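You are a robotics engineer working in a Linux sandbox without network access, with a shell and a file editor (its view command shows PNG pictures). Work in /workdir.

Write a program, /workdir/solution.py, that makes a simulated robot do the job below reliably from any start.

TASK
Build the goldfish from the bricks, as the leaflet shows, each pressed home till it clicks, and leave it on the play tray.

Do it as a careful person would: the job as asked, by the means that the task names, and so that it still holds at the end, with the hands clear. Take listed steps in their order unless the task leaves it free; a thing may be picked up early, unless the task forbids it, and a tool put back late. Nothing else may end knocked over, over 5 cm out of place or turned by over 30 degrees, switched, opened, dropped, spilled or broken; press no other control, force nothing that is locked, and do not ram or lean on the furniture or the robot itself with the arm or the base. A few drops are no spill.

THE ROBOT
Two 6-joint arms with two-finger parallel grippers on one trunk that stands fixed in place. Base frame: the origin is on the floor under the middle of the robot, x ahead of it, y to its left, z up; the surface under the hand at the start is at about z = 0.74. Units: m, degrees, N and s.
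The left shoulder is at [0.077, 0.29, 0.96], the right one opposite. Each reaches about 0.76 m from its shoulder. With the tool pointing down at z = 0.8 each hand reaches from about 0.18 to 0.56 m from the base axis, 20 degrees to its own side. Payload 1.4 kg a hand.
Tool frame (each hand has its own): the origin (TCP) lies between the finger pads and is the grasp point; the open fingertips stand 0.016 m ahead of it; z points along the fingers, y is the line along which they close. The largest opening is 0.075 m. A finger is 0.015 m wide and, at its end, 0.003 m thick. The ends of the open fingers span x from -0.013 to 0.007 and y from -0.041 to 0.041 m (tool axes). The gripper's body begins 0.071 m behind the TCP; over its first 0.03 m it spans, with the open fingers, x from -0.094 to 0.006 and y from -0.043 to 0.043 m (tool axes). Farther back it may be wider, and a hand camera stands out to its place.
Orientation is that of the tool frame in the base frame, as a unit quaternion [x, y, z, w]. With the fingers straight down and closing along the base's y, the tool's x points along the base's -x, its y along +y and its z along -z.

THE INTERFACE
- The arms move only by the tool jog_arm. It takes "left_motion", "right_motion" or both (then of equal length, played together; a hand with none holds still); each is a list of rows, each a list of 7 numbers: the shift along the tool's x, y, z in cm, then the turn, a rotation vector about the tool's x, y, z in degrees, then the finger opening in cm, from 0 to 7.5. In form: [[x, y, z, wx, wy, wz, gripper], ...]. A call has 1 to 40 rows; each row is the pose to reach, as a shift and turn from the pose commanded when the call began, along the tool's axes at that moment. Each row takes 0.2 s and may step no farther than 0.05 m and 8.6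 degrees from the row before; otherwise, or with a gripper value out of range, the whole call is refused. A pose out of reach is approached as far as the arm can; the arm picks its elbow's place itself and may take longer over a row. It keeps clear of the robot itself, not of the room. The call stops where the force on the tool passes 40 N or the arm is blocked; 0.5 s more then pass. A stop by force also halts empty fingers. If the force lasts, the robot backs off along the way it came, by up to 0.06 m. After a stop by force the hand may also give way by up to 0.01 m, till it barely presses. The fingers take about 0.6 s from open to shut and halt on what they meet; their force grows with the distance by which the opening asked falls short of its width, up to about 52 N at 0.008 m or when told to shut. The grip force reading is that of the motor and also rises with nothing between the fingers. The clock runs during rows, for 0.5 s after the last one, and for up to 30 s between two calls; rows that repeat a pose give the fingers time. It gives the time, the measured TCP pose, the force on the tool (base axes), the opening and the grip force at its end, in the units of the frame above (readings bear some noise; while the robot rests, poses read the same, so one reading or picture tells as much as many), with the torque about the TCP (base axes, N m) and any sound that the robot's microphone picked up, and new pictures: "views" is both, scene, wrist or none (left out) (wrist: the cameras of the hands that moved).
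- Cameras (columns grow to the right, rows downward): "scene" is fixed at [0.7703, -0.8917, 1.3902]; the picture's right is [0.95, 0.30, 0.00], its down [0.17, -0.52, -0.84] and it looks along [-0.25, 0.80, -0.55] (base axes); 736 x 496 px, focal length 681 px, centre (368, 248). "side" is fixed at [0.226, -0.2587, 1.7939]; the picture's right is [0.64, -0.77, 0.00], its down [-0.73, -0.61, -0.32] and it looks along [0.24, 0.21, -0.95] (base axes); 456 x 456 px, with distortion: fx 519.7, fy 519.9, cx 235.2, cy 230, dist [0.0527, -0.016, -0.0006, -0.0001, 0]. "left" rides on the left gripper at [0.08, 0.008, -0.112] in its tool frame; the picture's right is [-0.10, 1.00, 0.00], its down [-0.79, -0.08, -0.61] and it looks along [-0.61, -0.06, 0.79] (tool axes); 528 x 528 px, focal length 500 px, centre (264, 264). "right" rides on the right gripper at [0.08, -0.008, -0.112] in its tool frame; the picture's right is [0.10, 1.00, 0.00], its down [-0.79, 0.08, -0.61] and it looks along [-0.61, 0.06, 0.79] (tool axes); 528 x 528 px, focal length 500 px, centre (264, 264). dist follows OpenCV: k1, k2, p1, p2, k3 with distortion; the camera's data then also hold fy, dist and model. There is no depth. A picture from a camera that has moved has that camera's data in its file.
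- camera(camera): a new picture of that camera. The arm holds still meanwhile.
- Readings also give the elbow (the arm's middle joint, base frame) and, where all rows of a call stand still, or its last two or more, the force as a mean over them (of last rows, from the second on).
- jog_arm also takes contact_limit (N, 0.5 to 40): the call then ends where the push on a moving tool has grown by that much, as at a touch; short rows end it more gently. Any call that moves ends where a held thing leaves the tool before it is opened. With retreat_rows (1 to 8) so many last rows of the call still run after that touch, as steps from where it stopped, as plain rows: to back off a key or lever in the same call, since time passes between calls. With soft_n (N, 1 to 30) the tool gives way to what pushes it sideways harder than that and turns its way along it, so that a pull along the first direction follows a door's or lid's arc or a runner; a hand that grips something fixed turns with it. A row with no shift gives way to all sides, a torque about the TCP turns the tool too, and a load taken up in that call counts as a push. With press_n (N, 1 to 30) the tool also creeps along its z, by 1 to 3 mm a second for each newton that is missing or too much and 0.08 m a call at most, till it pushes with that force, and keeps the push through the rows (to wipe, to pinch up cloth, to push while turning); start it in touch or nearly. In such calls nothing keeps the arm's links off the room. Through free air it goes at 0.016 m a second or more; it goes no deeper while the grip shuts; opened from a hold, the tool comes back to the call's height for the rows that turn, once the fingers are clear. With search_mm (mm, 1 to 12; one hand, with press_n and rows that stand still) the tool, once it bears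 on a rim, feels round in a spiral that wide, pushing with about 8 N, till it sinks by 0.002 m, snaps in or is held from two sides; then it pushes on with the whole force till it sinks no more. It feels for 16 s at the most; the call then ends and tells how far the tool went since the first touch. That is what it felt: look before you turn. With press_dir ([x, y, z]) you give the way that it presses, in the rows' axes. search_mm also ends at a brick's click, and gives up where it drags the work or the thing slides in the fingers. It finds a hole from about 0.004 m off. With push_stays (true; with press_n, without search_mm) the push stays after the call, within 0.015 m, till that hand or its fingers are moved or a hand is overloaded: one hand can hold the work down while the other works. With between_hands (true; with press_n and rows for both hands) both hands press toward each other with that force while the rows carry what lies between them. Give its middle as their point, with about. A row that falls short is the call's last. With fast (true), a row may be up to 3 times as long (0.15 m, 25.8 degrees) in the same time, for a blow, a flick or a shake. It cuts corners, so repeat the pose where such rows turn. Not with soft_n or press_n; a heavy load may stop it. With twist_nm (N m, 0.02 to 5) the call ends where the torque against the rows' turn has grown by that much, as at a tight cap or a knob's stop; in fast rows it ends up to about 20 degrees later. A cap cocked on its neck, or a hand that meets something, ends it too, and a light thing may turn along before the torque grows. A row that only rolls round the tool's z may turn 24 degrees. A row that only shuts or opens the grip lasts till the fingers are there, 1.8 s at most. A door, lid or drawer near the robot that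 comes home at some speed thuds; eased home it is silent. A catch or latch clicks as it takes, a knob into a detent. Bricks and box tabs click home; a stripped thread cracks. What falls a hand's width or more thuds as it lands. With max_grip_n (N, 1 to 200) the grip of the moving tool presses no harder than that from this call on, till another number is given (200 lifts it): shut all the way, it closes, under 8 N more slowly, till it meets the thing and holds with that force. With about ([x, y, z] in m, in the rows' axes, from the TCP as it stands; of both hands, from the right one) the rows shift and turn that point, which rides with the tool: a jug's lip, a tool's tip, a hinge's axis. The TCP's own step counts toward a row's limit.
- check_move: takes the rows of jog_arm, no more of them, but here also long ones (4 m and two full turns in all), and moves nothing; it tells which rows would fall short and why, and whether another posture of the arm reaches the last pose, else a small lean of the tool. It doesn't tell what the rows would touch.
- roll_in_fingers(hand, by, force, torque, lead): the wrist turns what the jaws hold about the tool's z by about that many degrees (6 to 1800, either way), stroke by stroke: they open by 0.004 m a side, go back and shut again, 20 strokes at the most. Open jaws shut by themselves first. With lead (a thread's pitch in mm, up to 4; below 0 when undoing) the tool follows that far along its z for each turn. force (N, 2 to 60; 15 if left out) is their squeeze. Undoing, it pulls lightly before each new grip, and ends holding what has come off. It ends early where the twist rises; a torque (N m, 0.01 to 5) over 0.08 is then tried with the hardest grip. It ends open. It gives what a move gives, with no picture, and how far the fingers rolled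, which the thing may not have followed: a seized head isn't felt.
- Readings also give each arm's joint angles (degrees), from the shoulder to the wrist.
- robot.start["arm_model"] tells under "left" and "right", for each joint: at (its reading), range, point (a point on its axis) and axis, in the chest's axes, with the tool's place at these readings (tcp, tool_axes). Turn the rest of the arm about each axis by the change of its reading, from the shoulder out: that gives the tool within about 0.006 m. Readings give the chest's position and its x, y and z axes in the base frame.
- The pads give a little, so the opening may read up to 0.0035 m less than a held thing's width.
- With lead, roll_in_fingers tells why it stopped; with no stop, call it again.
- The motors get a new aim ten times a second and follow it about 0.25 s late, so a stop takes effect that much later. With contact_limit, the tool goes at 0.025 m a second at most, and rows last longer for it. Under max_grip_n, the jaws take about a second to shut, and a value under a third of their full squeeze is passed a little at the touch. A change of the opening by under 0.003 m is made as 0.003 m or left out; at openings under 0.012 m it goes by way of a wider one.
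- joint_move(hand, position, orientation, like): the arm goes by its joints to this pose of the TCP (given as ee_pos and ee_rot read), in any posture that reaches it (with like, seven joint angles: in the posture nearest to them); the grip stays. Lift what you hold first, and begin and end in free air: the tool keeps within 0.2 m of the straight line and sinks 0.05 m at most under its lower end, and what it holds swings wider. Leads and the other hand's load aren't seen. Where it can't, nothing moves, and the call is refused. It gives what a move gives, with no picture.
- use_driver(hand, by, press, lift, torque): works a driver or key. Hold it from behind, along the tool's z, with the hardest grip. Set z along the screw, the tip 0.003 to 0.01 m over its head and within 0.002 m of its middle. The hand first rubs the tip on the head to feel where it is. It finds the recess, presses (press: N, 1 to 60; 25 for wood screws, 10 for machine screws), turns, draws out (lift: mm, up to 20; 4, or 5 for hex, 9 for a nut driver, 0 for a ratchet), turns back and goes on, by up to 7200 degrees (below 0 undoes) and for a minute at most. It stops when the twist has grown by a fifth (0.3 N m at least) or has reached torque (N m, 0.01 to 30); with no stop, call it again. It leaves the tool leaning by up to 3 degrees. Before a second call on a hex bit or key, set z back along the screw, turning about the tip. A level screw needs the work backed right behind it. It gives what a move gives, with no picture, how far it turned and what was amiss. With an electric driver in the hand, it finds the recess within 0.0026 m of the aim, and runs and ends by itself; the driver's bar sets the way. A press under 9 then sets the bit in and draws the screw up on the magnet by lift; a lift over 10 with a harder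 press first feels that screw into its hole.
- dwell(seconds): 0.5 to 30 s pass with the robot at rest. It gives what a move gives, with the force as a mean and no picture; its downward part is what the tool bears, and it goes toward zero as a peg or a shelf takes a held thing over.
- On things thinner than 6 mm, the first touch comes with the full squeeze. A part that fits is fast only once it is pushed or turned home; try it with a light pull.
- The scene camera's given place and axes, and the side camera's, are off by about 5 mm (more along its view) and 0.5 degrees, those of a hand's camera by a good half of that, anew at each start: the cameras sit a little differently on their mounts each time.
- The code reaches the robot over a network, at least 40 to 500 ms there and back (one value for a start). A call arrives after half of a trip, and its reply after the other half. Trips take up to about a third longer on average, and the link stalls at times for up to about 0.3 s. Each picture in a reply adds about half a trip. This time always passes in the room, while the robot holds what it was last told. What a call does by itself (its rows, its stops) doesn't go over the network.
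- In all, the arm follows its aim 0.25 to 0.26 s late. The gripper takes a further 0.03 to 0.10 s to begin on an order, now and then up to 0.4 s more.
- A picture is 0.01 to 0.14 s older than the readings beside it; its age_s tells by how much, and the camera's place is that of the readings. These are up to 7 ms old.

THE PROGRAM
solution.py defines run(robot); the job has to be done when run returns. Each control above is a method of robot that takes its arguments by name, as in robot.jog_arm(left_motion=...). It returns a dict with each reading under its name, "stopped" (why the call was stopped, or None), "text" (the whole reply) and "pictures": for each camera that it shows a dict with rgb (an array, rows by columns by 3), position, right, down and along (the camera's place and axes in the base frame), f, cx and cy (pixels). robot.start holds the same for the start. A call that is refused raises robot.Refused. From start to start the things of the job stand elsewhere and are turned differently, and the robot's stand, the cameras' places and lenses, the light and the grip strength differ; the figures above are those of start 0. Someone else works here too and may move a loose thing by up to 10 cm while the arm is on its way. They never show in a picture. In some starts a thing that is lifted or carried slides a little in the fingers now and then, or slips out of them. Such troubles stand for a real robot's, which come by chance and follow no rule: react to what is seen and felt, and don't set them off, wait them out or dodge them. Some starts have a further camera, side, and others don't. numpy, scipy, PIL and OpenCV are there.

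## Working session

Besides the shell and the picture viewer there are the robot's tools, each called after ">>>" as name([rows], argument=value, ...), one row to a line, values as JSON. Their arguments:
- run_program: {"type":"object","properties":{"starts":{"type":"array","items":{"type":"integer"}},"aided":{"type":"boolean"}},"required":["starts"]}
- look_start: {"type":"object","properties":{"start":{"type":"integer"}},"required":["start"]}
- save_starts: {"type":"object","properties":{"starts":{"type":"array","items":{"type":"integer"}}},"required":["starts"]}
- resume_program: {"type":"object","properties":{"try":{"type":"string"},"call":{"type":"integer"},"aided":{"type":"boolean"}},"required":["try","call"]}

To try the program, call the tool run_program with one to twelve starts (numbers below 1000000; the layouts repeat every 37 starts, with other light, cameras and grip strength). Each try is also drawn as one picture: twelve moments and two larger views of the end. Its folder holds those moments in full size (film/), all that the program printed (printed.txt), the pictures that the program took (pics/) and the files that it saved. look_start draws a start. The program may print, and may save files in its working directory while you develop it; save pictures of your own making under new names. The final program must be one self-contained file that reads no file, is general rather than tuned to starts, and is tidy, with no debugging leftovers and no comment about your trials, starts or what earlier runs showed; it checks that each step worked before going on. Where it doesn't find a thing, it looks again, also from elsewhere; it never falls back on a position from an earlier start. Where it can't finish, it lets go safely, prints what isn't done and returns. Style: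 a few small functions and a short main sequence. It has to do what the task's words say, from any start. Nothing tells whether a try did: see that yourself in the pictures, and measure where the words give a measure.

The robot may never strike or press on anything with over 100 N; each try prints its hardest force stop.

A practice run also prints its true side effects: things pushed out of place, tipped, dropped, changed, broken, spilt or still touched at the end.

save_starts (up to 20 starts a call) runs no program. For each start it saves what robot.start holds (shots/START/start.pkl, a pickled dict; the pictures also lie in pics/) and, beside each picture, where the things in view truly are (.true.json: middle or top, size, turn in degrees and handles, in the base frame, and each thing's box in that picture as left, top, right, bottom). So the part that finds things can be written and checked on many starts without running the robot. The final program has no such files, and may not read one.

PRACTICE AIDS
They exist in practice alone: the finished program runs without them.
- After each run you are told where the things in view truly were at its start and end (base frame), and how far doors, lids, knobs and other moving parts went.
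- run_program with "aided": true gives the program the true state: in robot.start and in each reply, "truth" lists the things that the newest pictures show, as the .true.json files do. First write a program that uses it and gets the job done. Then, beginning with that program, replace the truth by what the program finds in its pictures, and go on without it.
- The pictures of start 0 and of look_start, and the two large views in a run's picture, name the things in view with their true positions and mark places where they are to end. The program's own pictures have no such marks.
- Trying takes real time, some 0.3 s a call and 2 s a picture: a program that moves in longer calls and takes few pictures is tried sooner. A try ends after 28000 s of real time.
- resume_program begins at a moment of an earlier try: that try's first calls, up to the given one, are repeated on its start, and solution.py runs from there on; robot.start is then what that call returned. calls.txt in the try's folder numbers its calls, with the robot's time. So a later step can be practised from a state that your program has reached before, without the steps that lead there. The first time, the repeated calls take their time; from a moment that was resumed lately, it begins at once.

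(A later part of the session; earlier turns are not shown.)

```bash
cd /workdir && cat src/f_job.py src/g_handle.py
```

```text
# ---------------------------------------------------------------- moving about and looking around

SURE = 0.42


class Job:
    """The robot's two arms, of which one works at a time, and what they know of the table."""

    def __init__(self, robot):
        self.robot, self.arms = robot, [Arm(robot, hand) for hand in HANDS]
        self.steps = [Step(*part, LEAFLET[:number]) for number, part in enumerate(LEAFLET)]
        self.scene, self.arm, self.chance = None, self.arms[0], np.random.default_rng(0)
        self.ready, self.excused = False, 0

    def done(self):
        return self.steps[:len(self.scene.built) - 1 if self.scene else 0]

    def left_to_do(self):
        return self.steps[len(self.done()):]

    def wanted(self):
        return [step.shape for step in self.left_to_do()]

    def unclicked(self):
        """How many of the bricks that are built in weren't heard to click, or have popped loose since."""
        return len(self.done()) - sum(arm.clicks for arm in self.arms)

    def next_step(self):
        """The leaflet leaves the order of the eyes free, so the one that is easier to fit last goes last."""
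        number, earlier = len(self.done()), self.scene.built[1:]
        if self.wanted()[:2] == [EYE, EYE]:
            pairs = [(Step(*a, earlier), Step(*b, earlier + [a])) for a, b in permutations(LEAFLET[number:number + 2])]
            self.steps[number:number + 2] = min(pairs, key=lambda pair: min(
                seat_costs(arm, pair[1], self.scene.base).min() for arm in self.arms))
        return self.steps[number]

    def use(self, arm):
        if arm is not self.arm:
            travel(self.scene, self.arm, resting(self.arm.hand), look=False)
        self.arm = arm
        return arm

    def overview(self):
        return View(self.robot.camera(camera='scene')['pictures']['scene'])


def resting(hand):
    bearing = 50 if hand == 'left' else -50
    return frame(pointing(bearing, 0), ROOT[hand] + turn('z', bearing) @ (0.23, 0, 0))


def travel(scene, arm, goal, opening=None, look=True):
    """Takes the hand up, across and down to the goal, no higher than what stands in the way demands."""
    if arm.adrift:
        arm.reset()
    start, points = arm.tool(), hand_points(0.0, WIDEST, 0.0)
    if arm.load:
        points = np.vstack([points, apply(arm.load.pose, arm.load.shape.edges[::3, :3])])
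    for level in np.arange(min(start[2, 3], goal[2, 3]), 1.0, 0.012).tolist() + [1.0]:
        way = [arm.joints_for(raised(pose, max(level - pose[2, 3], 0))) for pose in (start, goal)]
        if all(scene.clear(apply(arm.tool(joints), points), grow=0.011) for joints in between(arm.hand, *way, 0.014)):
            break
    path = [joints for joints, pose in zip(way, (start, goal)) if level > pose[2, 3] + 0.002]
    arm.glide(path + [arm.joints_for(goal)], opening, look)
    if np.abs(arm.command - arm.joints()).max() > 4:
        arm.adrift = True
        raise Trouble(f"the {arm.hand} arm didn't get where it was sent")


@cache
def lookouts(hand):
    """Tool poses well above the bricks from which the hand's camera sees the table."""
    grid = product(range(-60, 61, 12), (0.16, 0.22, 0.28, 0.34, 0.4, 0.46), (-0.065, -0.015), range(-60, 61, 30),
                   (-15, 0, 15, 30))
    poses = np.array([frame(pointing(bearing + aside, tilt), ROOT[hand] + turn('z', bearing) @ (out, 0, height))
                      for bearing, out, height, aside, tilt in grid])
    return poses[leeway(hand, poses) > 0.8]


def overlook(job, points, weights, arms):
    """The view from a lookout, seldom the same, that shows much of the weighted points; also how well it shows each."""
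    options = []
    for arm in arms:
        poses = lookouts(arm.hand)
        blank, into = View(job.robot.start['pictures'][arm.hand]), inv(poses @ arm.mount)
        blank.cover_hand(arm.mount, arm.width() if arm.load else WIDEST)
        local = points @ into[:, :3, :3].transpose(0, 2, 1) + into[:, None, :3, 3]
        window = cv2.distanceTransform(blank.free, cv2.DIST_L2, 3)
        margin = sample(window, blank.pixels(local)) * local[..., 2] / blank.focal
        shown = np.interp(margin, [0.006, 0.028], [0, 1]) * np.interp(norm(local, axis=2), [0.34, 0.56], [1, 0])
        worth = shown @ weights * job.chance.uniform(0.85, 1, len(poses)) * (1 if arm is job.arm else 0.7)
        best = next(number for number in np.argsort(-worth)
                    if job.scene.clear(apply(raised(poses[number], -0.03), hand_points(0.0, WIDEST, 0.0))))
        options.append((worth[best], arm, poses[best], shown[best]))
    _, arm, pose, shown = max(options, key=lambda option: option[0])
    travel(job.scene, job.use(arm), pose, None if arm.load else WIDEST)
    return arm.view(), shown


def locate_model(job, arm):
    """Finds the base plate with this arm's camera, helped by the fixed one, and levels the arm on it."""
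    scene = job.scene
    for _ in range(5):
        studs = apply(scene.base, np.insert(BASE.studs, 2, PLATE, 1))
        view, _ = overlook(job, studs, np.ones(len(studs)), [arm])
        pose, merit = find_model(view, scene.tray, scene.built, arm.carried())
        if merit > SURE and lean_of(pose) < 10:
            pose = scene.facing(pose)
            unmoved = not job.ready and abs(yaw_of(inv(scene.base) @ pose)) < 7
            scene.base = arm.level(pose, yaw_of(scene.base) if unmoved else None)
            return scene.base
        view = job.overview()
        pose, merit = find_model(view, scene.tray, scene.built)
        scene.base = scene.facing(view.grounded(pose)) if merit > 0.25 else scene.base
    raise Trouble("the base plate isn't to be seen")


def missing(job, least):
    """The shapes of which too few loose bricks are known with at least this score."""
    sure = [brick.shape for brick in job.scene.loose if brick.score > least]
    return [shape for shape in dict.fromkeys(job.wanted()) if sure.count(shape) < job.wanted().count(shape)]


def note_bricks(job, view):
    """Adds the loose bricks that a picture shows upright on the table to what is known."""
    scene, masks = job.scene, colour_masks(view, job.scene.tray)
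    for shape, place in scene.built[1:]:
        masks[shape.colour] &= 1 - silhouette(view, apply(scene.base @ place, shape.edges[:, :3]), 10)
    seen = [Brick(brick.shape, on_table(brick.pose), brick.score) for colour, mask in masks.items()
            for brick in detect(view, mask, [shape for shape in dict.fromkeys(job.wanted()) if shape.colour == colour])]
    scene.merge([brick for brick in seen if clear_of([(BASE, scene.base)], brick.pose[None, :3, 3], 0.004)], job.wanted())


def note_strays(job, view):
    """Looks in a picture for missing bricks that may have fallen over or onto something."""
    scene, masks = job.scene, colour_masks(view, job.scene.tray)
    base, merit = fit_model(view, masks, scene.built, scene.base)
    things = [(shape, (base if merit > SURE else scene.base) @ place) for shape, place in scene.built] \
        + [(brick.shape, fit(view, alone(brick.shape), brick.pose, HELD, reach=20)[0])
           for brick in scene.loose if brick.score > 0.7]
    scene.merge([brick for shape in missing(job, 0.7) for brick in detect_stray(view, masks[shape.colour], shape, things)],
                job.wanted())


def survey(job, near=None):
    """Looks over the tray and around it until all bricks are found; for strays, first near the given point."""
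    grid = np.mgrid[-0.42:0.42:29j, -0.27:0.12:14j, 0:1].reshape(3, -1).T
    points, weights = apply(job.scene.tray, grid), np.where((np.abs(grid[:, :2]) < TRAY_HALF).all(1), 1, 0.04)
    if near is not None:
        weights = np.sqrt(weights) * np.exp(-norm((points - near)[:, :2], axis=1) / 0.05)
    for count in range(14):
        view, shown = overlook(job, points, weights, job.arms)
        weights *= 1 - 0.85 * shown
        note_bricks(job, view)
        if near is not None and missing(job, 0.7):
            note_strays(job, view)
        if not missing(job, 0.7 - 0.012 * count):
            return


def prepare(job):
    """Finds the cameras' places on the hands, the tray and the base plate, and makes both arms agree on that."""
    for arm in job.arms:
        first = calibrate(View(job.robot.start['pictures'][arm.hand]), Arm(job.robot, arm.hand).reading(), WIDEST)
        arm.reset()
        arm.glide([arm.joints_for(resting(arm.hand))], WIDEST, look=True)
        second = calibrate(View(arm.reply['pictures'][arm.hand]), arm.reading(), arm.width())
        arm.mount = max(first, second, key=merit_of)[0]
    view = job.overview()
    tray, clear = find_tray(view)
    base, merit = find_model(view, tray, alone(BASE))
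    if clear < 0.35 or merit < 0.2:
        raise Trouble("the tray with the base plate isn't to be seen")
    scene = job.scene = Scene(job.arms, tray, view.grounded(base))
    fixed, left, right = [scene.base[:3, 3]] + [locate_model(job, arm)[:3, 3] for arm in job.arms]
    apart, shift = ((gap if norm(gap) < 0.04 else 0 * gap) for gap in (right - left, left - fixed))
    job.arms[0].offset += apart / 2
    job.arms[1].offset -= apart / 2
    scene.base, scene.tray, job.ready = frame(pos=-apart / 2) @ scene.base, frame(pos=shift + apart / 2) @ tray, True


# ---------------------------------------------------------------- taking and putting down

def see_brick(scene, view, brick, pose, wide):
    """Where a loose brick lies that is expected near a pose."""
    shape = brick.shape
    search = dict(reach=55, yaws=(-8, -4, 0, 4, 8), depths=(0.96, 1, 1.04)) if wide else dict(reach=20)
    pose, merit = fit(view, alone(shape), pose, [0.01, 0.01, 0.005, 0.03, 0.03, 0.15], **search)
    inside = (silhouette(view, apply(pose, shape.corners)) & view.free) > 0
    share = colour_masks(view, scene.tray)[shape.colour][inside].sum() / max(inside.sum(), 1)
    poor = merit < 0.36 or (merit < 0.5 and share < (0.1 if shape.colour in PATCHY else 0.6))
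    if poor or not clear_of(scene.things(brick), apply(pose, shape.middle[None])):
        raise Trouble(f"the {shape.name} isn't where it was")
    return pose


def see_load(arm, view, others=()):
    """Measures how the held brick sits in the fingers; it may have slid or turned there."""
    load, parts = arm.load, alone(arm.load.shape)
    pose, merit = fit(view, parts, arm.tool() @ load.pose, HELD, others, reach=12)
    if merit < 0.85 * load.score:
        guesses = [arm.tool() @ frame(turn('y', angle)) @ load.pose for angle in range(-24, 25, 8)]
        pose, merit = max([(pose, merit)] + [fit(view, parts, guess, LOOSE, others, 35, depths=(0.96, 1, 1.04))
                                             for guess in guesses], key=merit_of)
    if merit < 0.3 or arm.width() < 0.004:
        raise Trouble(f"the {load.shape.name} isn't seen in the fingers")
    load.pose, load.score = inv(arm.tool()) @ pose, merit
    return pose


def follow_load(arm, view, others):
    """Like `see_load`; but the distance from the camera, which is hard to see, changes only as far as a slide shows."""
    load, pose = arm.load, arm.tool() @ arm.load.pose
    sight = frame(view.pose[:3, :3], apply(pose, load.shape.height * UP))
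    seen, merit = fit(view, [(load.shape, inv(sight) @ pose)], sight, ACROSS_SIGHT, others, reach=8)
    if merit < 0.88 * load.score or norm((seen - sight)[:3, 3]) > 0.0005:
        seen, ray = see_load(arm, view, others) @ inv(pose) @ sight, unit((sight - view.pose)[:3, 3])
        moved = (seen - sight)[:3, 3]
        limit = 2 * norm(np.cross(moved, ray))
        seen[:3, 3] += ray * (np.clip(moved @ ray, -limit, limit) - moved @ ray)
    load.pose, load.score = inv(arm.tool()) @ seen @ inv(sight) @ pose, max(load.score * 0.97, (merit + load.score) / 2)
    return arm.tool() @ load.pose


def see_model(scene, view, others=(), guesses=()):
    """Where the base plate is: near one of the guesses, near its last pose, or anywhere else in the picture."""
    pose, merit, masks = None, 0.0, colour_masks(view, scene.tray)
    for guess in [*guesses, scene.base]:
        pose, merit = max((pose, merit), fit_model(view, masks, scene.built, guess, others), key=merit_of)
        if merit > 0.9 * scene.merit:
            break
    else:
        found, better = find_model(view, scene.tray, scene.built, others)
        pose, merit = (scene.facing(found), better) if better > 1.1 * merit else (pose, merit)
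    if merit < 0.4:
        raise Trouble("the base plate isn't where it was")
    scene.merit = merit
    return pose


def straddle(scene, arm, grip, pose, see, good=lambda tool: True):
    """Brings the open fingers round a thing, again if they don't stand well; returns its pose."""
    travel(scene, arm, raised(pose @ grip.approach, 0.04), grip.wide)
    pose, bias = see(arm.view(), pose, True), np.zeros(3)
    for attempt in range(6):
        goal = frame(pos=bias) @ squared(pose) @ grip.approach
        arm.move(*[raised(arm.tool(), 0.025)] * (attempt > 0), raised(goal, 0.022), goal, look=True)
        pose = see(arm.view(), pose, False)
        miss = (pose @ grip.approach - arm.tool())[:3, 3]
        slack = 0.0015 + 0.0004 * attempt
        if norm(miss[:2]) < 2 * slack and -slack < miss[2] < 0.004 and (good(inv(pose) @ arm.tool()) or attempt > 3):
            return pose
        bias = np.clip(bias + 0.6 * miss, -0.004, 0.004)
    raise Trouble("the fingers didn't get round the brick")


def feel_for_stud(arm):
    """Raises fingers that stand round an eye till they can close over its body, and rests them on that."""
    for _ in range(5):
        arm.grip(0.0125)
        if arm.width() < 0.0133:
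            break
        arm.grip(0.02)
        arm.move(raised(arm.tool(), 0.0025))
    arm.bear(apply(arm.tool(), FINGERTIP * UP), (0, -0.004), (0, -1.5))


def take(job, brick, route, good=lambda tool: True):
    """Picks a loose brick up. `good` tells whether a tool pose, in the brick's axes, will do."""
    scene, (arm, grip, source) = job.scene, route
    try:
        brick.pose = straddle(scene, job.use(arm), grip, source,
                              lambda view, pose, wide: see_brick(scene, view, brick, pose, wide), good)
    finally:
        scene.loose.remove(brick)
    if grip.by_stud:
        feel_for_stud(arm)
    arm.grip(0)
    if not -0.004 < arm.width() - grip.width < 0.002:
        raise Trouble(f"the {brick.shape.name} wasn't gripped squarely")
    arm.load = Brick(brick.shape, inv(arm.tool()) @ brick.pose, 0.55)
    arm.glide([arm.joints_for(raised(arm.tool(), 0.03))], look=True)
    see_load(arm, arm.view())
    return arm


def let_go(scene, arm):
    """Opens the fingers as far as there is room and lifts the hand clear."""
    width, tool = arm.width(), arm.tool()
    near = [(shape, pose) for shape, pose in scene.things() if shape is not BASE]
    room = [gap for gap in (0.014, 0.009)
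            if clear_of(near, apply(tool, hand_points(width + 0.005, width + gap, 0.0)))]
    arm.load = None
    arm.grip(width + max(room + [0.005]))
    arm.move(raised(arm.tool(), 0.035), look=True)


def put_down(scene, arm, pose):
    """Sets the held brick down on the tray at this pose."""
    travel(scene, arm, raised(pose @ inv(arm.load.pose), 0.03))
    with suppress(Trouble):
        see_load(arm, arm.view())
    arm.move(raised(pose @ inv(arm.load.pose), -0.004))
    brick = Brick(*arm.carried()[0])
    let_go(scene, arm)
    leant = lean_of(brick.pose) > 5
    brick.pose = on_table(see_brick(scene, arm.view(), brick, on_table(brick.pose) if leant else brick.pose, leant))
    scene.loose.append(brick)
    return brick


def reach_model(job, arm, grip):
    """Brings the fingers to a place on the base plate or on what is built."""
    scene = job.scene
    scene.base = straddle(scene, job.use(arm), grip, scene.base, lambda view, pose, _: see_model(scene, view, (), [pose]))


def shift_plate(job):
    """Slides the base plate over the tray if the arms can work on it much better elsewhere."""
    scene, work = job.scene, workload(job.scene, job.left_to_do())
    turns = 2 if len(scene.built) == 1 else 1
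    scene.base = min(spins(BASE, scene.base)[:turns], key=work)
    now = work(scene.base)
    places = sorted(((min(map(work, spins(BASE, pose)[:turns])) + 60 * norm((pose - scene.base)[:2, 3]), pose)
                     for pose in scene.plate_places()), key=lambda place: place[0])
    for cost, target in places[:30]:
        route = cost < now - 4 and plate_route(scene, target)
        if route:
            break
    else:
        return
    arm, grip = route
    reach_model(job, arm, grip)
    arm.grip(0)
    held = inv(arm.tool()) @ scene.base
    way = [flat(*(scene.base + share * (target - scene.base))[:3, 3],
                yaw_of(scene.base) + share * wrap(yaw_of(target) - yaw_of(scene.base))) for share in (0, 0.5, 1)]
    arm.move(*[raised(pose, 0.004) @ inv(held) for pose in way], raised(target, -0.003) @ inv(held))
    scene.base = arm.tool() @ held
    arm.grip(arm.width() + 0.005)
    arm.move(raised(arm.tool(), 0.035), look=True)
    scene.base = min(spins(BASE, see_model(scene, arm.view()))[:turns], key=work)
```

```bash
cd /workdir && cat src/h_seat.py src/z_main.py
```

```text
# ---------------------------------------------------------------- seating a brick

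class Seating:
    """Brings the held brick onto its studs.

    The arm is exact only across its own plane. So the brick is lined up that way in the air, set on the studs
    a little short of its seat, and drawn along the plane until it sinks in.
    """

    def __init__(self, scene, arm, step):
        self.scene, self.arm, self.step = scene, arm, step
        self.depths, self.aim, self.contact, self.clicks = [0.0], 0.0, [], arm.clicks
        self.span = norm(step.studs - step.centre, axis=1).max()
        self.over = max(place[2, 3] + shape.height for shape, place in step.near) + 0.018
        self.force = 9 + 2.2 * len(step.studs)
        self.hardest = min(2 * self.force, 32)

    def tool_at(self, shift):
        return frame(pos=shift) @ self.scene.base @ self.step.place @ inv(self.arm.load.pose)

    def find_seat(self):
        """Hovers over the seat. Rows of studs look alike, so the hand steps aside till an end of the plate shows."""
        arm, scene = self.arm, self.scene
        for aside in (0, 0.035, 0.07, -0.04):
            tool = self.tool_at((self.over + abs(aside)) * UP)
            travel(scene, arm, frame(pos=aside * unit(tool[:3, 0] * (1, 1, 0))) @ tool)
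            view = arm.view()
            base, masks = see_model(scene, view, arm.carried()), colour_masks(view, scene.tray)
            here, *beside = (likeness(view, masks, scene.built, base @ hop, arm.carried()) for hop in HOPS)
            if here > max(beside) + 0.012 and scene.merit > 0.46 and lean_of(base) < 8:
                scene.base = arm.level(base)
                break
        else:
            raise Trouble("the seat isn't to be made out")
        if leeway(arm.hand, arm.as_read(self.tool_at(0.01 * UP))) < 0.2:
            raise Trouble("the seat is out of reach with this grip")
        if norm((self.tool_at(self.over * UP) - arm.tool())[:3, 3]) > 0.025:
            travel(scene, arm, self.tool_at(self.over * UP))

    def look(self, afresh=False):
        """Finds the brick and its seat. A touch bends the arm, so the plate's pose is kept only from free air."""
        arm, scene, view = self.arm, self.scene, self.arm.view()
        guesses = [arm.tool() @ pose for pose in self.contact]
        base = see_model(scene, view, arm.carried(), guesses)
        if all(norm((base @ self.step.place - guess @ self.step.place)[:2, 3]) > 0.012 for guess in guesses + [scene.base]):
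            raise Trouble("the base plate has moved")
        others = [(shape, base @ place) for shape, place in scene.built[1:]]
        self.brick = follow_load(arm, view, others)
        self.seat, self.ray = base @ self.step.place, unit((self.brick - view.pose)[:3, 3])
        if afresh:
            # Over the pale tray a brick looks too far off, over the dark plate too near.
            self.depths = [0.55 * (fit(view, alone(self.step.shape), self.brick, HELD, others)[0] - self.brick)[:3, 3] @ self.ray]
        self.measure()
        self.contact = [inv(arm.tool()) @ base] * int(self.gap < STUD_HEIGHT + 0.001)
        scene.base = scene.base if self.contact else base

    def measure(self):
        """The brick against its seat: outward, across, up, the turn, and the gap at its lowest stud."""
        self.depth = np.median(self.depths[-3:])
        brick, centre = frame(pos=self.depth * self.ray) @ self.brick, self.step.centre
        self.point, self.turned = apply(brick, centre), yaw_of(inv(self.seat) @ brick)
        self.miss = self.point - apply(self.seat, centre)
        self.out, self.across, self.up = self.arm.axes() @ self.miss
        self.gap = apply(inv(self.seat) @ brick, self.step.studs)[:, 2].min()

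    def feel_depth(self):
        """Resting on the studs or on a plate beside its seat, the brick's height is known, and so its distance."""
        rests = [STUD_HEIGHT] + [self.step.shape.height] * len(self.step.ways)
        off = min((self.gap - rest for rest in rests), key=abs)
        if norm(self.miss[:2]) > 0.0011 and abs(off) < 0.0025:
            self.depths.append(self.depth - off / self.ray[2])
            self.measure()

    def caught(self):
        return norm(self.miss[:2]) < 0.0015 and self.gap < STUD_HEIGHT - 0.0004

    def come_near(self):
        self.away = self.seat[:3, :3] @ self.step.ways.sum(0)
        self.side = 1 if self.arm.axes()[0] @ self.away > 0 else -1
        shift = 0.003 * self.away + 0.002 * self.side * self.arm.axes()[0]
        heights = [self.over - 0.004] * int(self.up > self.over - 0.012) + [0.011]
        self.arm.move(*[self.tool_at(shift + height * UP) for height in heights], look=True)
        self.look()

    def line_up(self):
        """In the air, nudges shoulder and wrist joints, each only if what it mainly governs is off."""
        for count in range(9):
            errors = np.array([self.up - 0.009, self.out - 0.0025 * self.side, self.across - self.aim, self.turned])
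            fine = 0.00022 + 0.00003 * count
            off = np.abs(errors) > (0.0035 if errors[0] < 0 else 0.007, 0.0025 if self.away.any() else 0.006, fine,
                                    np.degrees(fine / (self.span + 1e-6)))
            if not off.any():
                return True
            rates, joints, turns = self.arm.rates(self.point), np.array([1, 3, 4, 5])[off], np.zeros(6)
            turns[joints] = np.linalg.solve(rates[np.ix_(np.array([2, 0, 1, 5])[off], joints)], -errors[off])
            sides = np.where(self.arm.axes() @ self.away @ rates[:3] > 0, 1, -1)
            sides[1] = -1
            self.arm.nudge(turns, sides)
            self.look()
        return False

    def draw_in(self):
        """Sets the brick on the studs, draws it over its seat and presses where it seems to sink in."""
        self.arm.bear(self.point, (0.0018 * self.side - self.out, STUD_HEIGHT - 0.001 - self.up), (0, -3.5))
        way, pull, passes, before, tried = -self.side, 0.9, 0, np.inf, np.inf
        for _ in range(10):
            self.look()
            self.feel_depth()
            stuck = abs(self.out - before) < max(0.0003, abs(before) / 2)
            close = abs(self.out) < np.interp(pull * stuck, [1.3, 1.8, 2.7], [0.0003, 0.0007, 0.0015])
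            if (self.caught() or close and abs(self.across) < 0.001) and abs(self.out - tried) > 0.0002:
                if self.press_home():
                    return True
                tried = self.out
            if way * self.out > 0.0007:
                way, passes = -way, passes + 1
            if abs(self.across - self.aim) > 0.0007 or self.gap > STUD_HEIGHT + 0.0018 or passes > 1 or pull > 3:
                return False
            before, pull = self.out, pull + 0.45 * stuck
            self.arm.bear(self.point, (way * max(0.0003 - way * self.out, 0.0003), 0), (way * pull, -4))
        return False

    def press_home(self):
        """Presses, and harder as long as the brick is on its way down; tells whether it is down."""
        for count in range(4):
            force, self.force = self.force, min(self.force + 4, self.hardest)
            self.arm.press(self.seat @ inv(self.brick) @ frame(pos=-self.depth * self.ray) @ self.arm.tool(),
                           self.point, force)
            self.look()
            clicked = self.arm.clicks > self.clicks and norm(np.cross(self.miss, self.ray)) < 0.001
            down = clicked or (self.caught() and self.up < 0.0015)
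            if clicked or (down and count) or self.gap > STUD_HEIGHT - 0.0009:
                break
        self.arm.relax()
        return down

    def back_off(self):
        """Lifts the brick off the studs; tells whether it came free."""
        self.arm.move(raised(self.arm.tool(), max(0.014 - self.up, 0.003)), look=True)
        self.look()
        return not self.contact

    def finish(self):
        """Ends with the brick on its studs, as a rule all the way down."""
        self.find_seat()
        self.look(afresh=True)
        try:
            for self.aim in (0, 0, 0, 0.0004, -0.0004, 0.0008, -0.0008):
                self.come_near()
                if self.line_up() and self.draw_in():
                    return
                if not self.back_off():
                    self.arm.move(self.tool_at(self.up * UP), look=True)
                    self.look()
                    if self.press_home() or self.caught():
                        return
            raise Trouble(f"the {self.step.shape.name} didn't go onto its studs")
        except Trouble:
            if not self.caught():
                raise


def tamp(job, step, forces):
    """Presses on a brick with the fingertips, harder each time, till a click is heard; tells whether it could."""
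    route, before = tamping_route(job.scene, step), job.unclicked()
    if route:
        arm, grip = route
        reach_model(job, arm, grip)
        tip, drop = apply(arm.tool(), FINGERTIP * UP), (job.scene.base @ grip.pose - arm.tool())[2, 3]
        arm.bear(tip, (0, drop - 0.002), (0, -3))
        for force in forces:
            if job.unclicked() >= before:
                arm.press(arm.tool(), apply(arm.tool(), FINGERTIP * UP), force)
        arm.relax()
        arm.move(raised(arm.tool(), 0.035))
    return bool(route)


def make_fast(job):
    """Presses on the latest bricks while clicks are missing; those that stay away get another try at the end."""
    job.scene.base, tamped = see_model(job.scene, job.arm.view()), 0
    for step in reversed(job.done()):
        if job.unclicked() > (job.excused if job.left_to_do() else 0) and tamped < 3:
            tamped += tamp(job, step, (7, 12) if tamped else (7, 14, 22, 30))
    job.excused = job.unclicked()


# ---------------------------------------------------------------- the job

PATIENCE, LONGEST = 12, 7200


def fetch(job, step):
    """Picks up the step's brick with a grip that suits its seat, moving it elsewhere first if need be."""
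    scene = job.scene
    bricks = [brick for brick in scene.loose if brick.shape is step.shape]
    if not bricks:
        raise Trouble(f"no loose {step.shape.name} is to be seen")
    brick = min(bricks, key=lambda brick: (not brick.astray(), direct_costs(scene, step, brick.pose).min()))
    for _ in range(4):
        route = lean_of(brick.pose) < 20 and direct_route(scene, step, brick, brick.pose)
        if route:
            grip = route[1]
            step.costs[step.grips.index(grip)] += 0.5
            return take(job, brick, route, lambda tool: grip.by_stud or step.suits(tool, grip.width))
        route, stop = (None, None) if brick.astray() else detour(scene, step, brick)
        arm = take(job, brick, route or rescue_route(scene, brick))
        brick = put_down(scene, arm, stop if route else parking_place(scene, arm))
    raise Trouble(f"the {step.shape.name} can't be brought to its seat")


def lay_out(job):
    if not job.scene.loose:
        survey(job)
    shift_plate(job)


def add_brick(job, step):
    if step in job.left_to_do():
        arm = fetch(job, step)
        Seating(job.scene, arm, step).finish()
        job.scene.built.append((step.shape, step.place))
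        let_go(job.scene, arm)
    make_fast(job)


def free_hand(job):
    """Lifts the hand clear, finds the model anew and sets down what the hand holds."""
    scene, arm = job.scene, job.arm
    if arm.load and arm.width() > 0.004:
        arm.move(raised(arm.tool(), 0.03))
    else:
        let_go(scene, arm)
    try:
        locate_model(job, arm)
    finally:
        if arm.load:
            put_down(scene, arm, parking_place(scene, arm))


def recover(job):
    near = job.arm.tool()[:3, 3]
    free_hand(job)
    if missing(job, 0):
        survey(job, near)
    shift_plate(job)


def persist(job, action, *details):
    """Carries an action out, starting over after each setback; tells whether it worked in the end."""
    for setbacks in range(PATIENCE):
        if job.arm.reply['clock'] > LONGEST:
            break
        try:
            if setbacks and job.ready:
                recover(job)
            action(job, *details)
            return True
        except (Trouble, job.robot.Refused) as trouble:
            print(f"Setback: {trouble}")
    return False


def withdraw(job):
    """Sets down what is still held and takes the hand away from the work."""
    for _ in range(3):
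        with suppress(Trouble, job.robot.Refused):
            if job.arm.load or job.arm.opening == 0:
                free_hand(job)
            return travel(job.scene, job.arm, resting(job.arm.hand), WIDEST, look=False)


def run(robot):
    job = Job(robot)
    going = persist(job, prepare) and persist(job, lay_out)
    while going and job.left_to_do():
        going = persist(job, add_brick, job.next_step())
    if job.scene:
        withdraw(job)
    if job.left_to_do():
        print("Not done; still to be fitted:", ', '.join(shape.name for shape in job.wanted()))
    elif job.unclicked() > 0:
        print(f"All bricks are in place, but {job.unclicked()} of them weren't heard to click.")
    else:
        print("The goldfish is built.")
```

```bash
cd /workdir && cat src/b_vision.py src/b2_find.py
```

```text
# ---------------------------------------------------------------- fitting outlines to pictures

# A finger's rim in tool axes, y counted outward from its inner face: up the flared side, over the tip, down its back.
FINGER = np.array([(-28.5, 0.5, -10), (-6.6, 0.1, 15.9), (4.8, 0.1, 16), (5.5, 2.6, 16),
                   (5.7, 7.45, -11.4), (6.2, 14.7, -30)]) / 1000
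FINGER_ROOT = np.array([(6.5, 30, -56), (-67, 30, -56), (-67, 0, -56), (6.5, 0, -56)]) / 1000
GRIPPER_ROW = 400
LOOSE, HELD = [0.01] * 3 + [0.1] * 3, [0.003] * 3 + [0.04] * 3
ACROSS_SIGHT = [0.003, 0.003, 0.00002, 0.0005, 0.0005, 0.04]


def merit_of(hit):
    return hit[1]


def finger(points, opening, side):
    return (points + (0, opening / 2, 0)) * (1, side, 1)


def camera_pose(picture):
    axes = np.stack([picture['right'], picture['down'], picture['along']], 1)
    return frame(Rotation.from_matrix(axes).as_matrix(), picture['position'])


def sample(image, pixels):
    pixels = pixels.astype(np.float32)
    return cv2.remap(image, pixels[..., 0], pixels[..., 1], cv2.INTER_LINEAR)


class View:
    """A picture with its camera's pose, its colour gradients and the part of it that isn't covered."""

    def __init__(self, picture, pose=None):
        self.rgb, self.focal = np.ascontiguousarray(picture['rgb']), picture['f']
        self.centre = np.array([picture['cx'], picture['cy']]) - 0.5
        self.pose = camera_pose(picture) if pose is None else pose
        light = cv2.GaussianBlur(np.log(self.rgb.astype(np.float32) + 20), (0, 0), 0.9)
        self.gx, self.gy = cv2.Sobel(light, -1, 1, 0, scale=1 / 8), cv2.Sobel(light, -1, 0, 1, scale=1 / 8)
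        self.free = np.zeros(self.rgb.shape[:2], np.uint8)
        self.free[4:-4, 4:-4] = 1
        self.slants = None

    def pixels(self, points):
        """Where points given in the camera's axes show."""
        return points[..., :2] / np.maximum(points[..., 2:], 0.01) * self.focal + self.centre

    def show(self, points):
        return self.pixels(apply(inv(self.pose), points))

    def ray(self, pixel):
        return self.pose[:3, :3] @ np.r_[(pixel - self.centre) / self.focal, 1]

    def grounded(self, pose):
        """The pose moved along the line of sight till it lies flat on the tray."""
        ray = (pose - self.pose)[:3, 3]
        return on_table(frame(pos=ray * (TRAY_TOP - pose[2, 3]) / ray[2]) @ pose)

    def cover_hand(self, mount, opening):
        self.free[GRIPPER_ROW:] = 0
        for side in (1, -1):
            for piece in (FINGER[:5], np.r_[FINGER[[0, 4, 5]], FINGER_ROOT]):
                corners = self.pixels(apply(inv(mount), finger(piece, opening, side)))
                hull = cv2.convexHull(np.round(corners).astype(np.int32))
                cv2.fillConvexPoly(self.free, hull, 0)
                cv2.polylines(self.free, [hull], True, 0, 7)

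    def edge_maps(self):
        """For eight directions, how clearly an edge facing that way runs through each pixel."""
        if self.slants is None:
            maps = []
            for angle in np.arange(8, dtype=np.float32) * np.float32(np.pi / 8):
                c, s = np.cos(angle), np.sin(angle)
                clear = (norm(self.gx * c + self.gy * s, axis=2) - norm(self.gx * s - self.gy * c, axis=2)).clip(0)
                maps.append(np.where(self.free, cv2.GaussianBlur(clear / (clear + 0.03), (0, 0), 1.2), 0.1))
            self.slants = np.array(maps, np.float32)
        return self.slants


def visible_edges(view, parts, pose, others=()):
    """Edge points of the parts, in the axes of `pose`, that neither they nor the others hide."""
    eye, edges = apply(inv(pose), view.pose[:3, 3]), []
    for shape, place in parts:
        own = shape.outline(apply(inv(place), eye))
        edges.append(np.hstack([apply(place, own[:, :3]), own[:, 3:] @ place[:3, :3].T]))
    edges = np.vstack(edges)
    edges = edges[sample(view.free, view.show(apply(pose, edges[:, :3]))[None])[0] > 0]
    screens = [(shape, inv(place), -0.0002) for shape, place in parts]
    for shape, into, grow in screens + [(shape, inv(place) @ pose, 0.001) for shape, place in others]:
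        edges = edges[~shape.hides(apply(into, edges[:, :3]), apply(into, eye), grow)]
    return edges


def project(view, edges, pose):
    into = inv(view.pose) @ pose
    points = apply(into, edges[:, :3])
    pixels = view.pixels(points)
    along = view.pixels(points + 1e-4 * edges[:, 3:] @ into[:3, :3].T) - pixels
    return points, pixels, along[:, ::-1] * (1, -1) / (norm(along, axis=1)[:, None] + 1e-12)


def nearest_edges(view, pixels, normals, spread):
    """How far along each normal the picture has a like edge, and how well that one agrees."""
    offsets = np.arange(-np.ceil(2.5 * spread) - 1, np.ceil(2.5 * spread) + 1.01, 0.5)
    spots = pixels[:, None] + offsets[:, None] * normals[:, None]
    gx, gy = sample(view.gx, spots), sample(view.gy, spots)
    nx, ny = normals.astype(np.float32).T[:, :, None, None]
    across, along = norm(gx * nx + gy * ny, axis=2), norm(gx * ny - gy * nx, axis=2)
    clear = (across - along).clip(0)[:, 1:-1]
    peak = (across[:, 1:-1] >= across[:, :-2]) & (across[:, 1:-1] > across[:, 2:])
    merit = peak * clear / (clear + 0.05) * np.exp(-0.5 * (offsets[1:-1] / spread) ** 2)
    rows, best = np.arange(len(pixels)), merit.argmax(1)
    a, b, c = (across[rows, best + k] for k in range(3))
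    return offsets[best + 1] + 0.25 * np.clip((a - c) / (a - 2 * b + c - 1e-9), -1, 1), merit[rows, best]


def snap(view, edges_at, pose, doubt, prior=None, spreads=(3, 3, 2, 2, 1.5, 1.5, 1, 1, 1, 1)):
    """Pulls a pose onto the picture's edges. `doubt`: how far it may be from the prior (m, rad; own axes)."""
    prior, stiffness = pose if prior is None else prior, np.diag(np.asarray(doubt, float) ** -2)
    for count, spread in enumerate(spreads):
        if count % 4 == 0:
            edges = edges_at(pose)
        if len(edges) < 20:
            return pose, 0.0
        points, pixels, normals = project(view, edges, pose)
        shift, weight = nearest_edges(view, pixels, normals, spread)
        pull = np.c_[normals, -(normals * points[:, :2]).sum(1) / points[:, 2]] * view.focal / points[:, 2:]
        pull = pull @ view.pose[:3, :3].T @ pose[:3, :3]
        rates = np.c_[pull, np.cross(edges[:, :3], pull)]
        pose = pose @ twist(np.linalg.solve((rates.T * weight) @ rates + stiffness,
                                            (rates.T * weight) @ shift - stiffness @ untwist(inv(prior) @ pose)))
    return pose, float(weight.mean())


def slide(view, edges, pose, reach):
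    """The pose shifted across the picture by up to `reach` pixels to where its edges agree best."""
    if len(edges) < 20:
        return pose, 0.0
    points, pixels, normals = project(view, edges[::len(edges) // 700 + 1], pose)
    maps = np.pad(view.edge_maps(), ((0, 0), (reach, reach), (reach, reach)), constant_values=0.1)
    slants = np.round(np.arctan2(normals[:, 1], normals[:, 0]) / np.pi * 8).astype(int) % 8
    size, total = 2 * reach + 1, 0
    for (x, y), slant in zip(np.round(pixels).astype(int).clip(0, np.array(view.free.shape[::-1]) - 1), slants):
        total = total + maps[slant, y:y + size, x:x + size]
    y, x = np.unravel_index(total.argmax(), total.shape)
    shift = view.pose[:3, :2] @ (x - reach, y - reach) * points[:, 2].mean() / view.focal
    return frame(pos=shift) @ pose, float(total[y, x]) / len(pixels)


def fit(view, parts, pose, doubt, others=(), reach=0, yaws=(0,), depths=(1,)):
    """The pose of a group of bricks near the given one, and how well the picture agrees (0 to 1)."""
    def edges_at(place):
        return visible_edges(view, parts, place, others)

    start = pose
    if reach:
        eye = view.pose[:3, 3]
        guesses = [frame(pos=(pose[:3, 3] - eye) * (depth - 1)) @ pose @ flat(0, 0, 0, yaw)
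                   for yaw in yaws for depth in depths]
        start = max((slide(view, edges_at(guess), guess, reach) for guess in guesses), key=merit_of)[0]
    return snap(view, edges_at, start, doubt, prior=pose)


def alone(shape):
    return [(shape, np.eye(4))]


def calibrate(view, tool, opening):
    """The camera's true place on the hand, from where the fingers show in its picture."""
    rims = [finger(FINGER, opening, side) for side in (1, -1)]
    edges = np.vstack([segment(a, b, 0.001) for rim in rims for a, b in zip(rim, rim[1:])])
    guesses = [frame(pos=view.pose[:3, 2] * depth) @ tool for depth in np.arange(-3, 4) * 0.003]
    start = max((slide(view, edges, guess, 30) for guess in guesses), key=merit_of)[0]
    seen, merit = snap(view, lambda _: edges, start, [0.003] * 3 + [0.004] * 3, prior=tool)
    return inv(seen) @ view.pose, merit


# ---------------------------------------------------------------- finding things

# Range of hue and least saturation, with the tray taken as neutral grey.
HUES = {'red': (-15, 12, 0.4), 'orange': (12, 32, 0.48), 'yellow': (32, 55, 0.58), 'green': (95, 165, 0.25),
        'light blue': (175, 212, 0.2), 'blue': (212, 245, 0.3)}
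PATCHY = ('white', 'black')  # Shade or glare makes parts of these look like the tray.
TRAY_CORNERS = np.array([(1, 1, 0), (-1, 1, 0), (-1, -1, 0), (1, -1, 0)]) * (*TRAY_HALF, 0)
HOPS = [flat(i * PITCH, j * PITCH, 0) for i, j in product((0, -1, 1), repeat=2)]


class Brick:
    """A loose brick, with how surely it was recognised."""

    def __init__(self, shape, pose, score=1.0):
        self.shape, self.pose, self.score = shape, pose, score

    def astray(self):
        return lean_of(self.pose) > 10 or self.pose[2, 3] > TRAY_TOP + 0.006


def from_above(view):
    """The picture as a camera straight over the table would show things that lie on it."""
    size, height, focal = np.array([400, 240]), 10.0, 2500.0
    pose = frame(np.array([[0, 1, 0], [1, 0, 0], [0, 0, -1]]), (0.5, 0, TRAY_TOP + height))
    corners = apply(flat(0.5, 0, TRAY_TOP), TRAY_CORNERS)
    wanted = apply(inv(pose), corners)[:, :2] / height * focal + size / 2 - 0.5
    warp = cv2.getPerspectiveTransform(np.float32(view.show(corners)), np.float32(wanted))
    rgb = cv2.warpPerspective(cv2.GaussianBlur(view.rgb, (0, 0), 0.7), warp, size, borderMode=cv2.BORDER_REPLICATE)
    above = View({'rgb': rgb, 'f': focal, 'cx': size[0] / 2, 'cy': size[1] / 2}, pose)
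    above.free = cv2.warpPerspective(view.free, warp, size)
    return above


def find_tray(view):
    """The tray's pose, its y axis pointing away from the robot, and how clearly its rim shows."""
    above = from_above(view)
    rim = np.vstack([segment(a, b, 0.008) for a, b in zip(TRAY_CORNERS, np.roll(TRAY_CORNERS, 1, 0))])
    hits = (slide(above, rim, flat(0.5, 0, TRAY_TOP, yaw), 80) for yaw in np.arange(-150, -30, 1.0))
    return max(hits, key=merit_of)


def silhouette(view, points, grow=0):
    mask, hull = np.zeros_like(view.free), cv2.convexHull(np.round(view.show(points)).astype(np.int32))
    cv2.fillConvexPoly(mask, hull, 1)
    return cv2.polylines(mask, [hull], True, 1, 2 * grow + 1)


def colour_masks(view, tray):
    """For each brick colour, the pixels that have it."""
    rgb = cv2.GaussianBlur(view.rgb, (0, 0), 1)
    grid = np.mgrid[-0.9:0.9:60j, -0.85:0.85:25j, 0:1].reshape(3, -1).T * (*TRAY_HALF, 0)
    spots = view.show(apply(tray, grid))[None]
    shades = sample(rgb, spots)[sample(view.free, spots) > 0] + 1.0
    shades = shades[shades.max(1) < 1.6 * shades.min(1)]
    grey = np.median(shades, 0) if len(shades) > 10 else np.array([155, 143, 131])
    hue, saturation, value = cv2.split(cv2.cvtColor((rgb / grey).astype(np.float32), cv2.COLOR_RGB2HSV))
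    hue = (hue + 60) % 360 - 60
    masks = {name: (low < hue) & (hue <= high) & (saturation > least) for name, (low, high, least) in HUES.items()}
    neutral = ((saturation < 0.2) & (view.free > 0)).astype(np.float32)
    window = (int(30 / max(view.pose[2, 3] - TRAY_TOP, 0.1)),) * 2
    around = cv2.blur(value * neutral, window) / (cv2.blur(neutral, window) + 1e-6)
    masks['white'] = (saturation < 0.17) & (value > 1.17 * around)
    masks['black'] = (saturation < 0.4) & (value < 0.58 * around)
    masks = {name: cv2.morphologyEx(np.uint8(mask) & view.free, cv2.MORPH_OPEN, np.ones((3, 3)))
             for name, mask in masks.items()}
    return {name: cv2.morphologyEx(mask, cv2.MORPH_CLOSE, np.ones((7, 7) if name in PATCHY else (3, 3)))
            for name, mask in masks.items()}


def overlays(view, blob, shape, rotations, floor=TRAY_TOP, veiled=0):
    """For each rotation, the brick's pose on the floor that covers the blob best, and the share of it explained."""
    left, top, width, height = cv2.boundingRect(blob)
    eye, pad = view.pose[:3, 3], max(width, height, 100) // 2
    field = np.where(blob, 1, (veiled - 1.0) * (0.1 if shape.colour in PATCHY else 1)) * view.free
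    field = np.pad(np.float32(field), pad)[top:top + height + 2 * pad, left:left + width + 2 * pad]

    def under(pixel, rotation):
        ray, level = view.ray(pixel), floor + np.abs(rotation[2]) @ shape.extent
        return frame(rotation, eye + ray * (level - eye[2]) / min(ray[2], -0.05) - rotation @ shape.middle)

    middle = np.array([left + width / 2, top + height / 2])
    for rotation in rotations:
        corners = view.show(apply(under(middle, rotation), shape.corners))
        size = np.ceil(np.ptp(corners, axis=0)[::-1]).astype(int) + 1
        if (size <= field.shape).all():
            stamp = np.zeros(size, np.float32)
            cv2.fillConvexPoly(stamp, cv2.convexHull(np.round(corners - corners.min(0)).astype(np.int32)), 1)
            _, best, _, spot = cv2.minMaxLoc(cv2.matchTemplate(field, stamp, cv2.TM_CCORR))
            yield best / blob.sum(), under(middle + spot + (left - pad, top - pad) - corners.min(0), rotation)


def explain(view, guesses, thorough=False):
    """The likeliest brick, or None, given guesses of how much of a blob a shape explains at a pose."""
    guesses = sorted((guess for guess in guesses if guess[0] > 0.15), key=lambda guess: -guess[0])
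    guesses = [(*slide(view, visible_edges(view, alone(shape), pose), pose, 16 if shape.colour in PATCHY else 6),
                share, shape) for share, pose, shape in guesses[:600 if thorough else 48] if share > guesses[0][0] - 0.3]
    bricks = []
    for pose, _, share, shape in sorted(guesses, key=lambda guess: -guess[1] * (guess[2] + 0.5))[:20 if thorough else 6]:
        pose, merit = fit(view, alone(shape), pose, LOOSE if thorough else [0.004] * 3 + [0.015, 0.015, 0.1])
        bricks.append(Brick(shape, pose, merit * (share + 0.5)))
    return max(bricks, key=lambda brick: brick.score, default=None)


def upright(shape):
    return [turn('z', yaw) for yaw in ([0] if shape is EYE else np.arange(0, shape.period, 3 if shape is BASE else 7.5))]


@cache
def tumbled(shape):
    """Rotations, about 15 degrees apart, for all the ways in which a brick may have come to lie."""
    found = []
    for lean in range(0, 181, 15):
        count = 1 if shape is EYE else max(round(shape.period / 90 * np.ceil(5.9 * np.sin(np.radians(lean % 180)))), 1)
        found += [(yaw, lean, spin * shape.period / count) for yaw in range(0, 360, 12) for spin in range(count)]
    return turn('ZYZ', found)


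def blobs_of(view, mask):
    """The patches of a mask that show whole."""
    for contour in cv2.findContours(mask, cv2.RETR_EXTERNAL, cv2.CHAIN_APPROX_SIMPLE)[0]:
        blob = cv2.drawContours(np.zeros_like(mask), [contour], 0, 1, -1)
        if blob.sum() > 60 and (cv2.dilate(blob, np.ones((9, 9))) > view.free).sum() <= 25:
            yield blob


def detect(view, mask, shapes):
    """The bricks of these shapes that a colour's mask shows upright on the table."""
    bricks, blobs = [], list(blobs_of(view, mask))
    while blobs and shapes:
        blob = blobs.pop()
        brick = explain(view, [(*guess, shape) for shape in shapes for guess in overlays(view, blob, shape, upright(shape))])
        if brick and brick.score > 0.52:
            bricks.append(brick)
            rest = np.uint8(blob > silhouette(view, apply(brick.pose, brick.shape.corners), 4))
            if 0.25 < rest.sum() / blob.sum() < 0.85:
                blobs += blobs_of(view, rest)
    return bricks


def detect_stray(view, mask, shape, things):
    """What a colour's mask shows of a brick that lies any way round, on the table or on the known things."""
    veiled, eye = np.zeros_like(mask), view.pose[:3, 3]
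    for other, pose in things:
        outline = silhouette(view, apply(pose, other.edges[:, :3]), 3) * (other is not BASE)
        veiled, mask = veiled | outline, mask & (1 - outline * (other.colour == shape.colour))
    for blob in blobs_of(view, cv2.morphologyEx(mask, cv2.MORPH_OPEN, np.ones((5, 5)))):
        ray = view.ray(cv2.findNonZero(blob).mean((0, 1)))
        way = [eye + ray * (height - eye[2]) / min(ray[2], -0.05) for height in TRAY_TOP + np.arange(0.12, 0.02, -0.018)]
        floors = [point[2] - shape.extent[2] for point in way if not clear_of(things, point[None], 0.018)]
        guesses = [(*guess, shape) for floor in [TRAY_TOP] + floors
                   for guess in overlays(view, blob, shape, tumbled(shape), floor, veiled)]
        brick = explain(view, guesses, thorough=True)
        if brick and brick.score > 0.56:
            yield brick


def likeness(view, masks, parts, pose, others=()):
    """The share of the picture that has the colour which the parts at this pose give it, less the share that hasn't."""
    votes = np.zeros(view.free.shape, np.int8)
    for shape, place in parts:
        covered = silhouette(view, apply(pose @ place, shape.corners)) > 0
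        np.copyto(votes, masks[shape.colour].view(np.int8) * 2 - 1 if shape.colour in HUES else 0, where=covered)
    for shape, place in others:
        votes[silhouette(view, apply(place, shape.edges[:, :3])) > 0] = 0
    return (votes * view.free).mean()


def fit_model(view, masks, parts, guess, others=(), trust=0.7):
    """Like `fit`, for the base plate with its bricks. Edges fit about as well a stud farther on, so colours decide."""
    pose, merit = fit(view, parts, guess, LOOSE, others, 30, (-3, 0, 3))
    for _ in range(6):
        hop = max(HOPS, key=lambda hop: likeness(view, masks, parts, pose @ hop, others)
                  - trust * norm((pose @ hop - guess)[:2, 3]))
        if hop is HOPS[0]:
            break
        pose, merit = fit(view, parts, pose @ hop, LOOSE, others, 6)
    return pose, merit


def find_model(view, tray, parts, others=()):
    """The pose of the base plate with these bricks on it, anywhere near the tray, and how well the picture agrees."""
    masks = colour_masks(view, tray)
    blue = masks['blue'] & silhouette(view, apply(tray, TRAY_CORNERS * (1.2, 1.4, 1)))
    count, labels = cv2.connectedComponents(cv2.dilate(blue, np.ones((15, 15))))
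    sizes = np.bincount(labels[blue > 0], minlength=count)
    if sizes.max() < 300:
        return None, 0.0
    points = cv2.findNonZero(blue & (sizes[labels] > 0.2 * sizes.max()))
    blob = cv2.fillConvexPoly(np.zeros_like(blue), cv2.convexHull(points), 1)
    guesses = sorted(overlays(view, blob, BASE, upright(BASE)), key=lambda guess: -guess[0])[:2]
    hits = [fit_model(view, masks, parts, pose, others, trust=0)
            for _, guess in guesses for pose in spins(BASE, guess)[:len(parts)]]
    return max(hits, key=lambda hit: hit[1] * likeness(view, masks, parts, hit[0], others), default=(None, 0.0))
```

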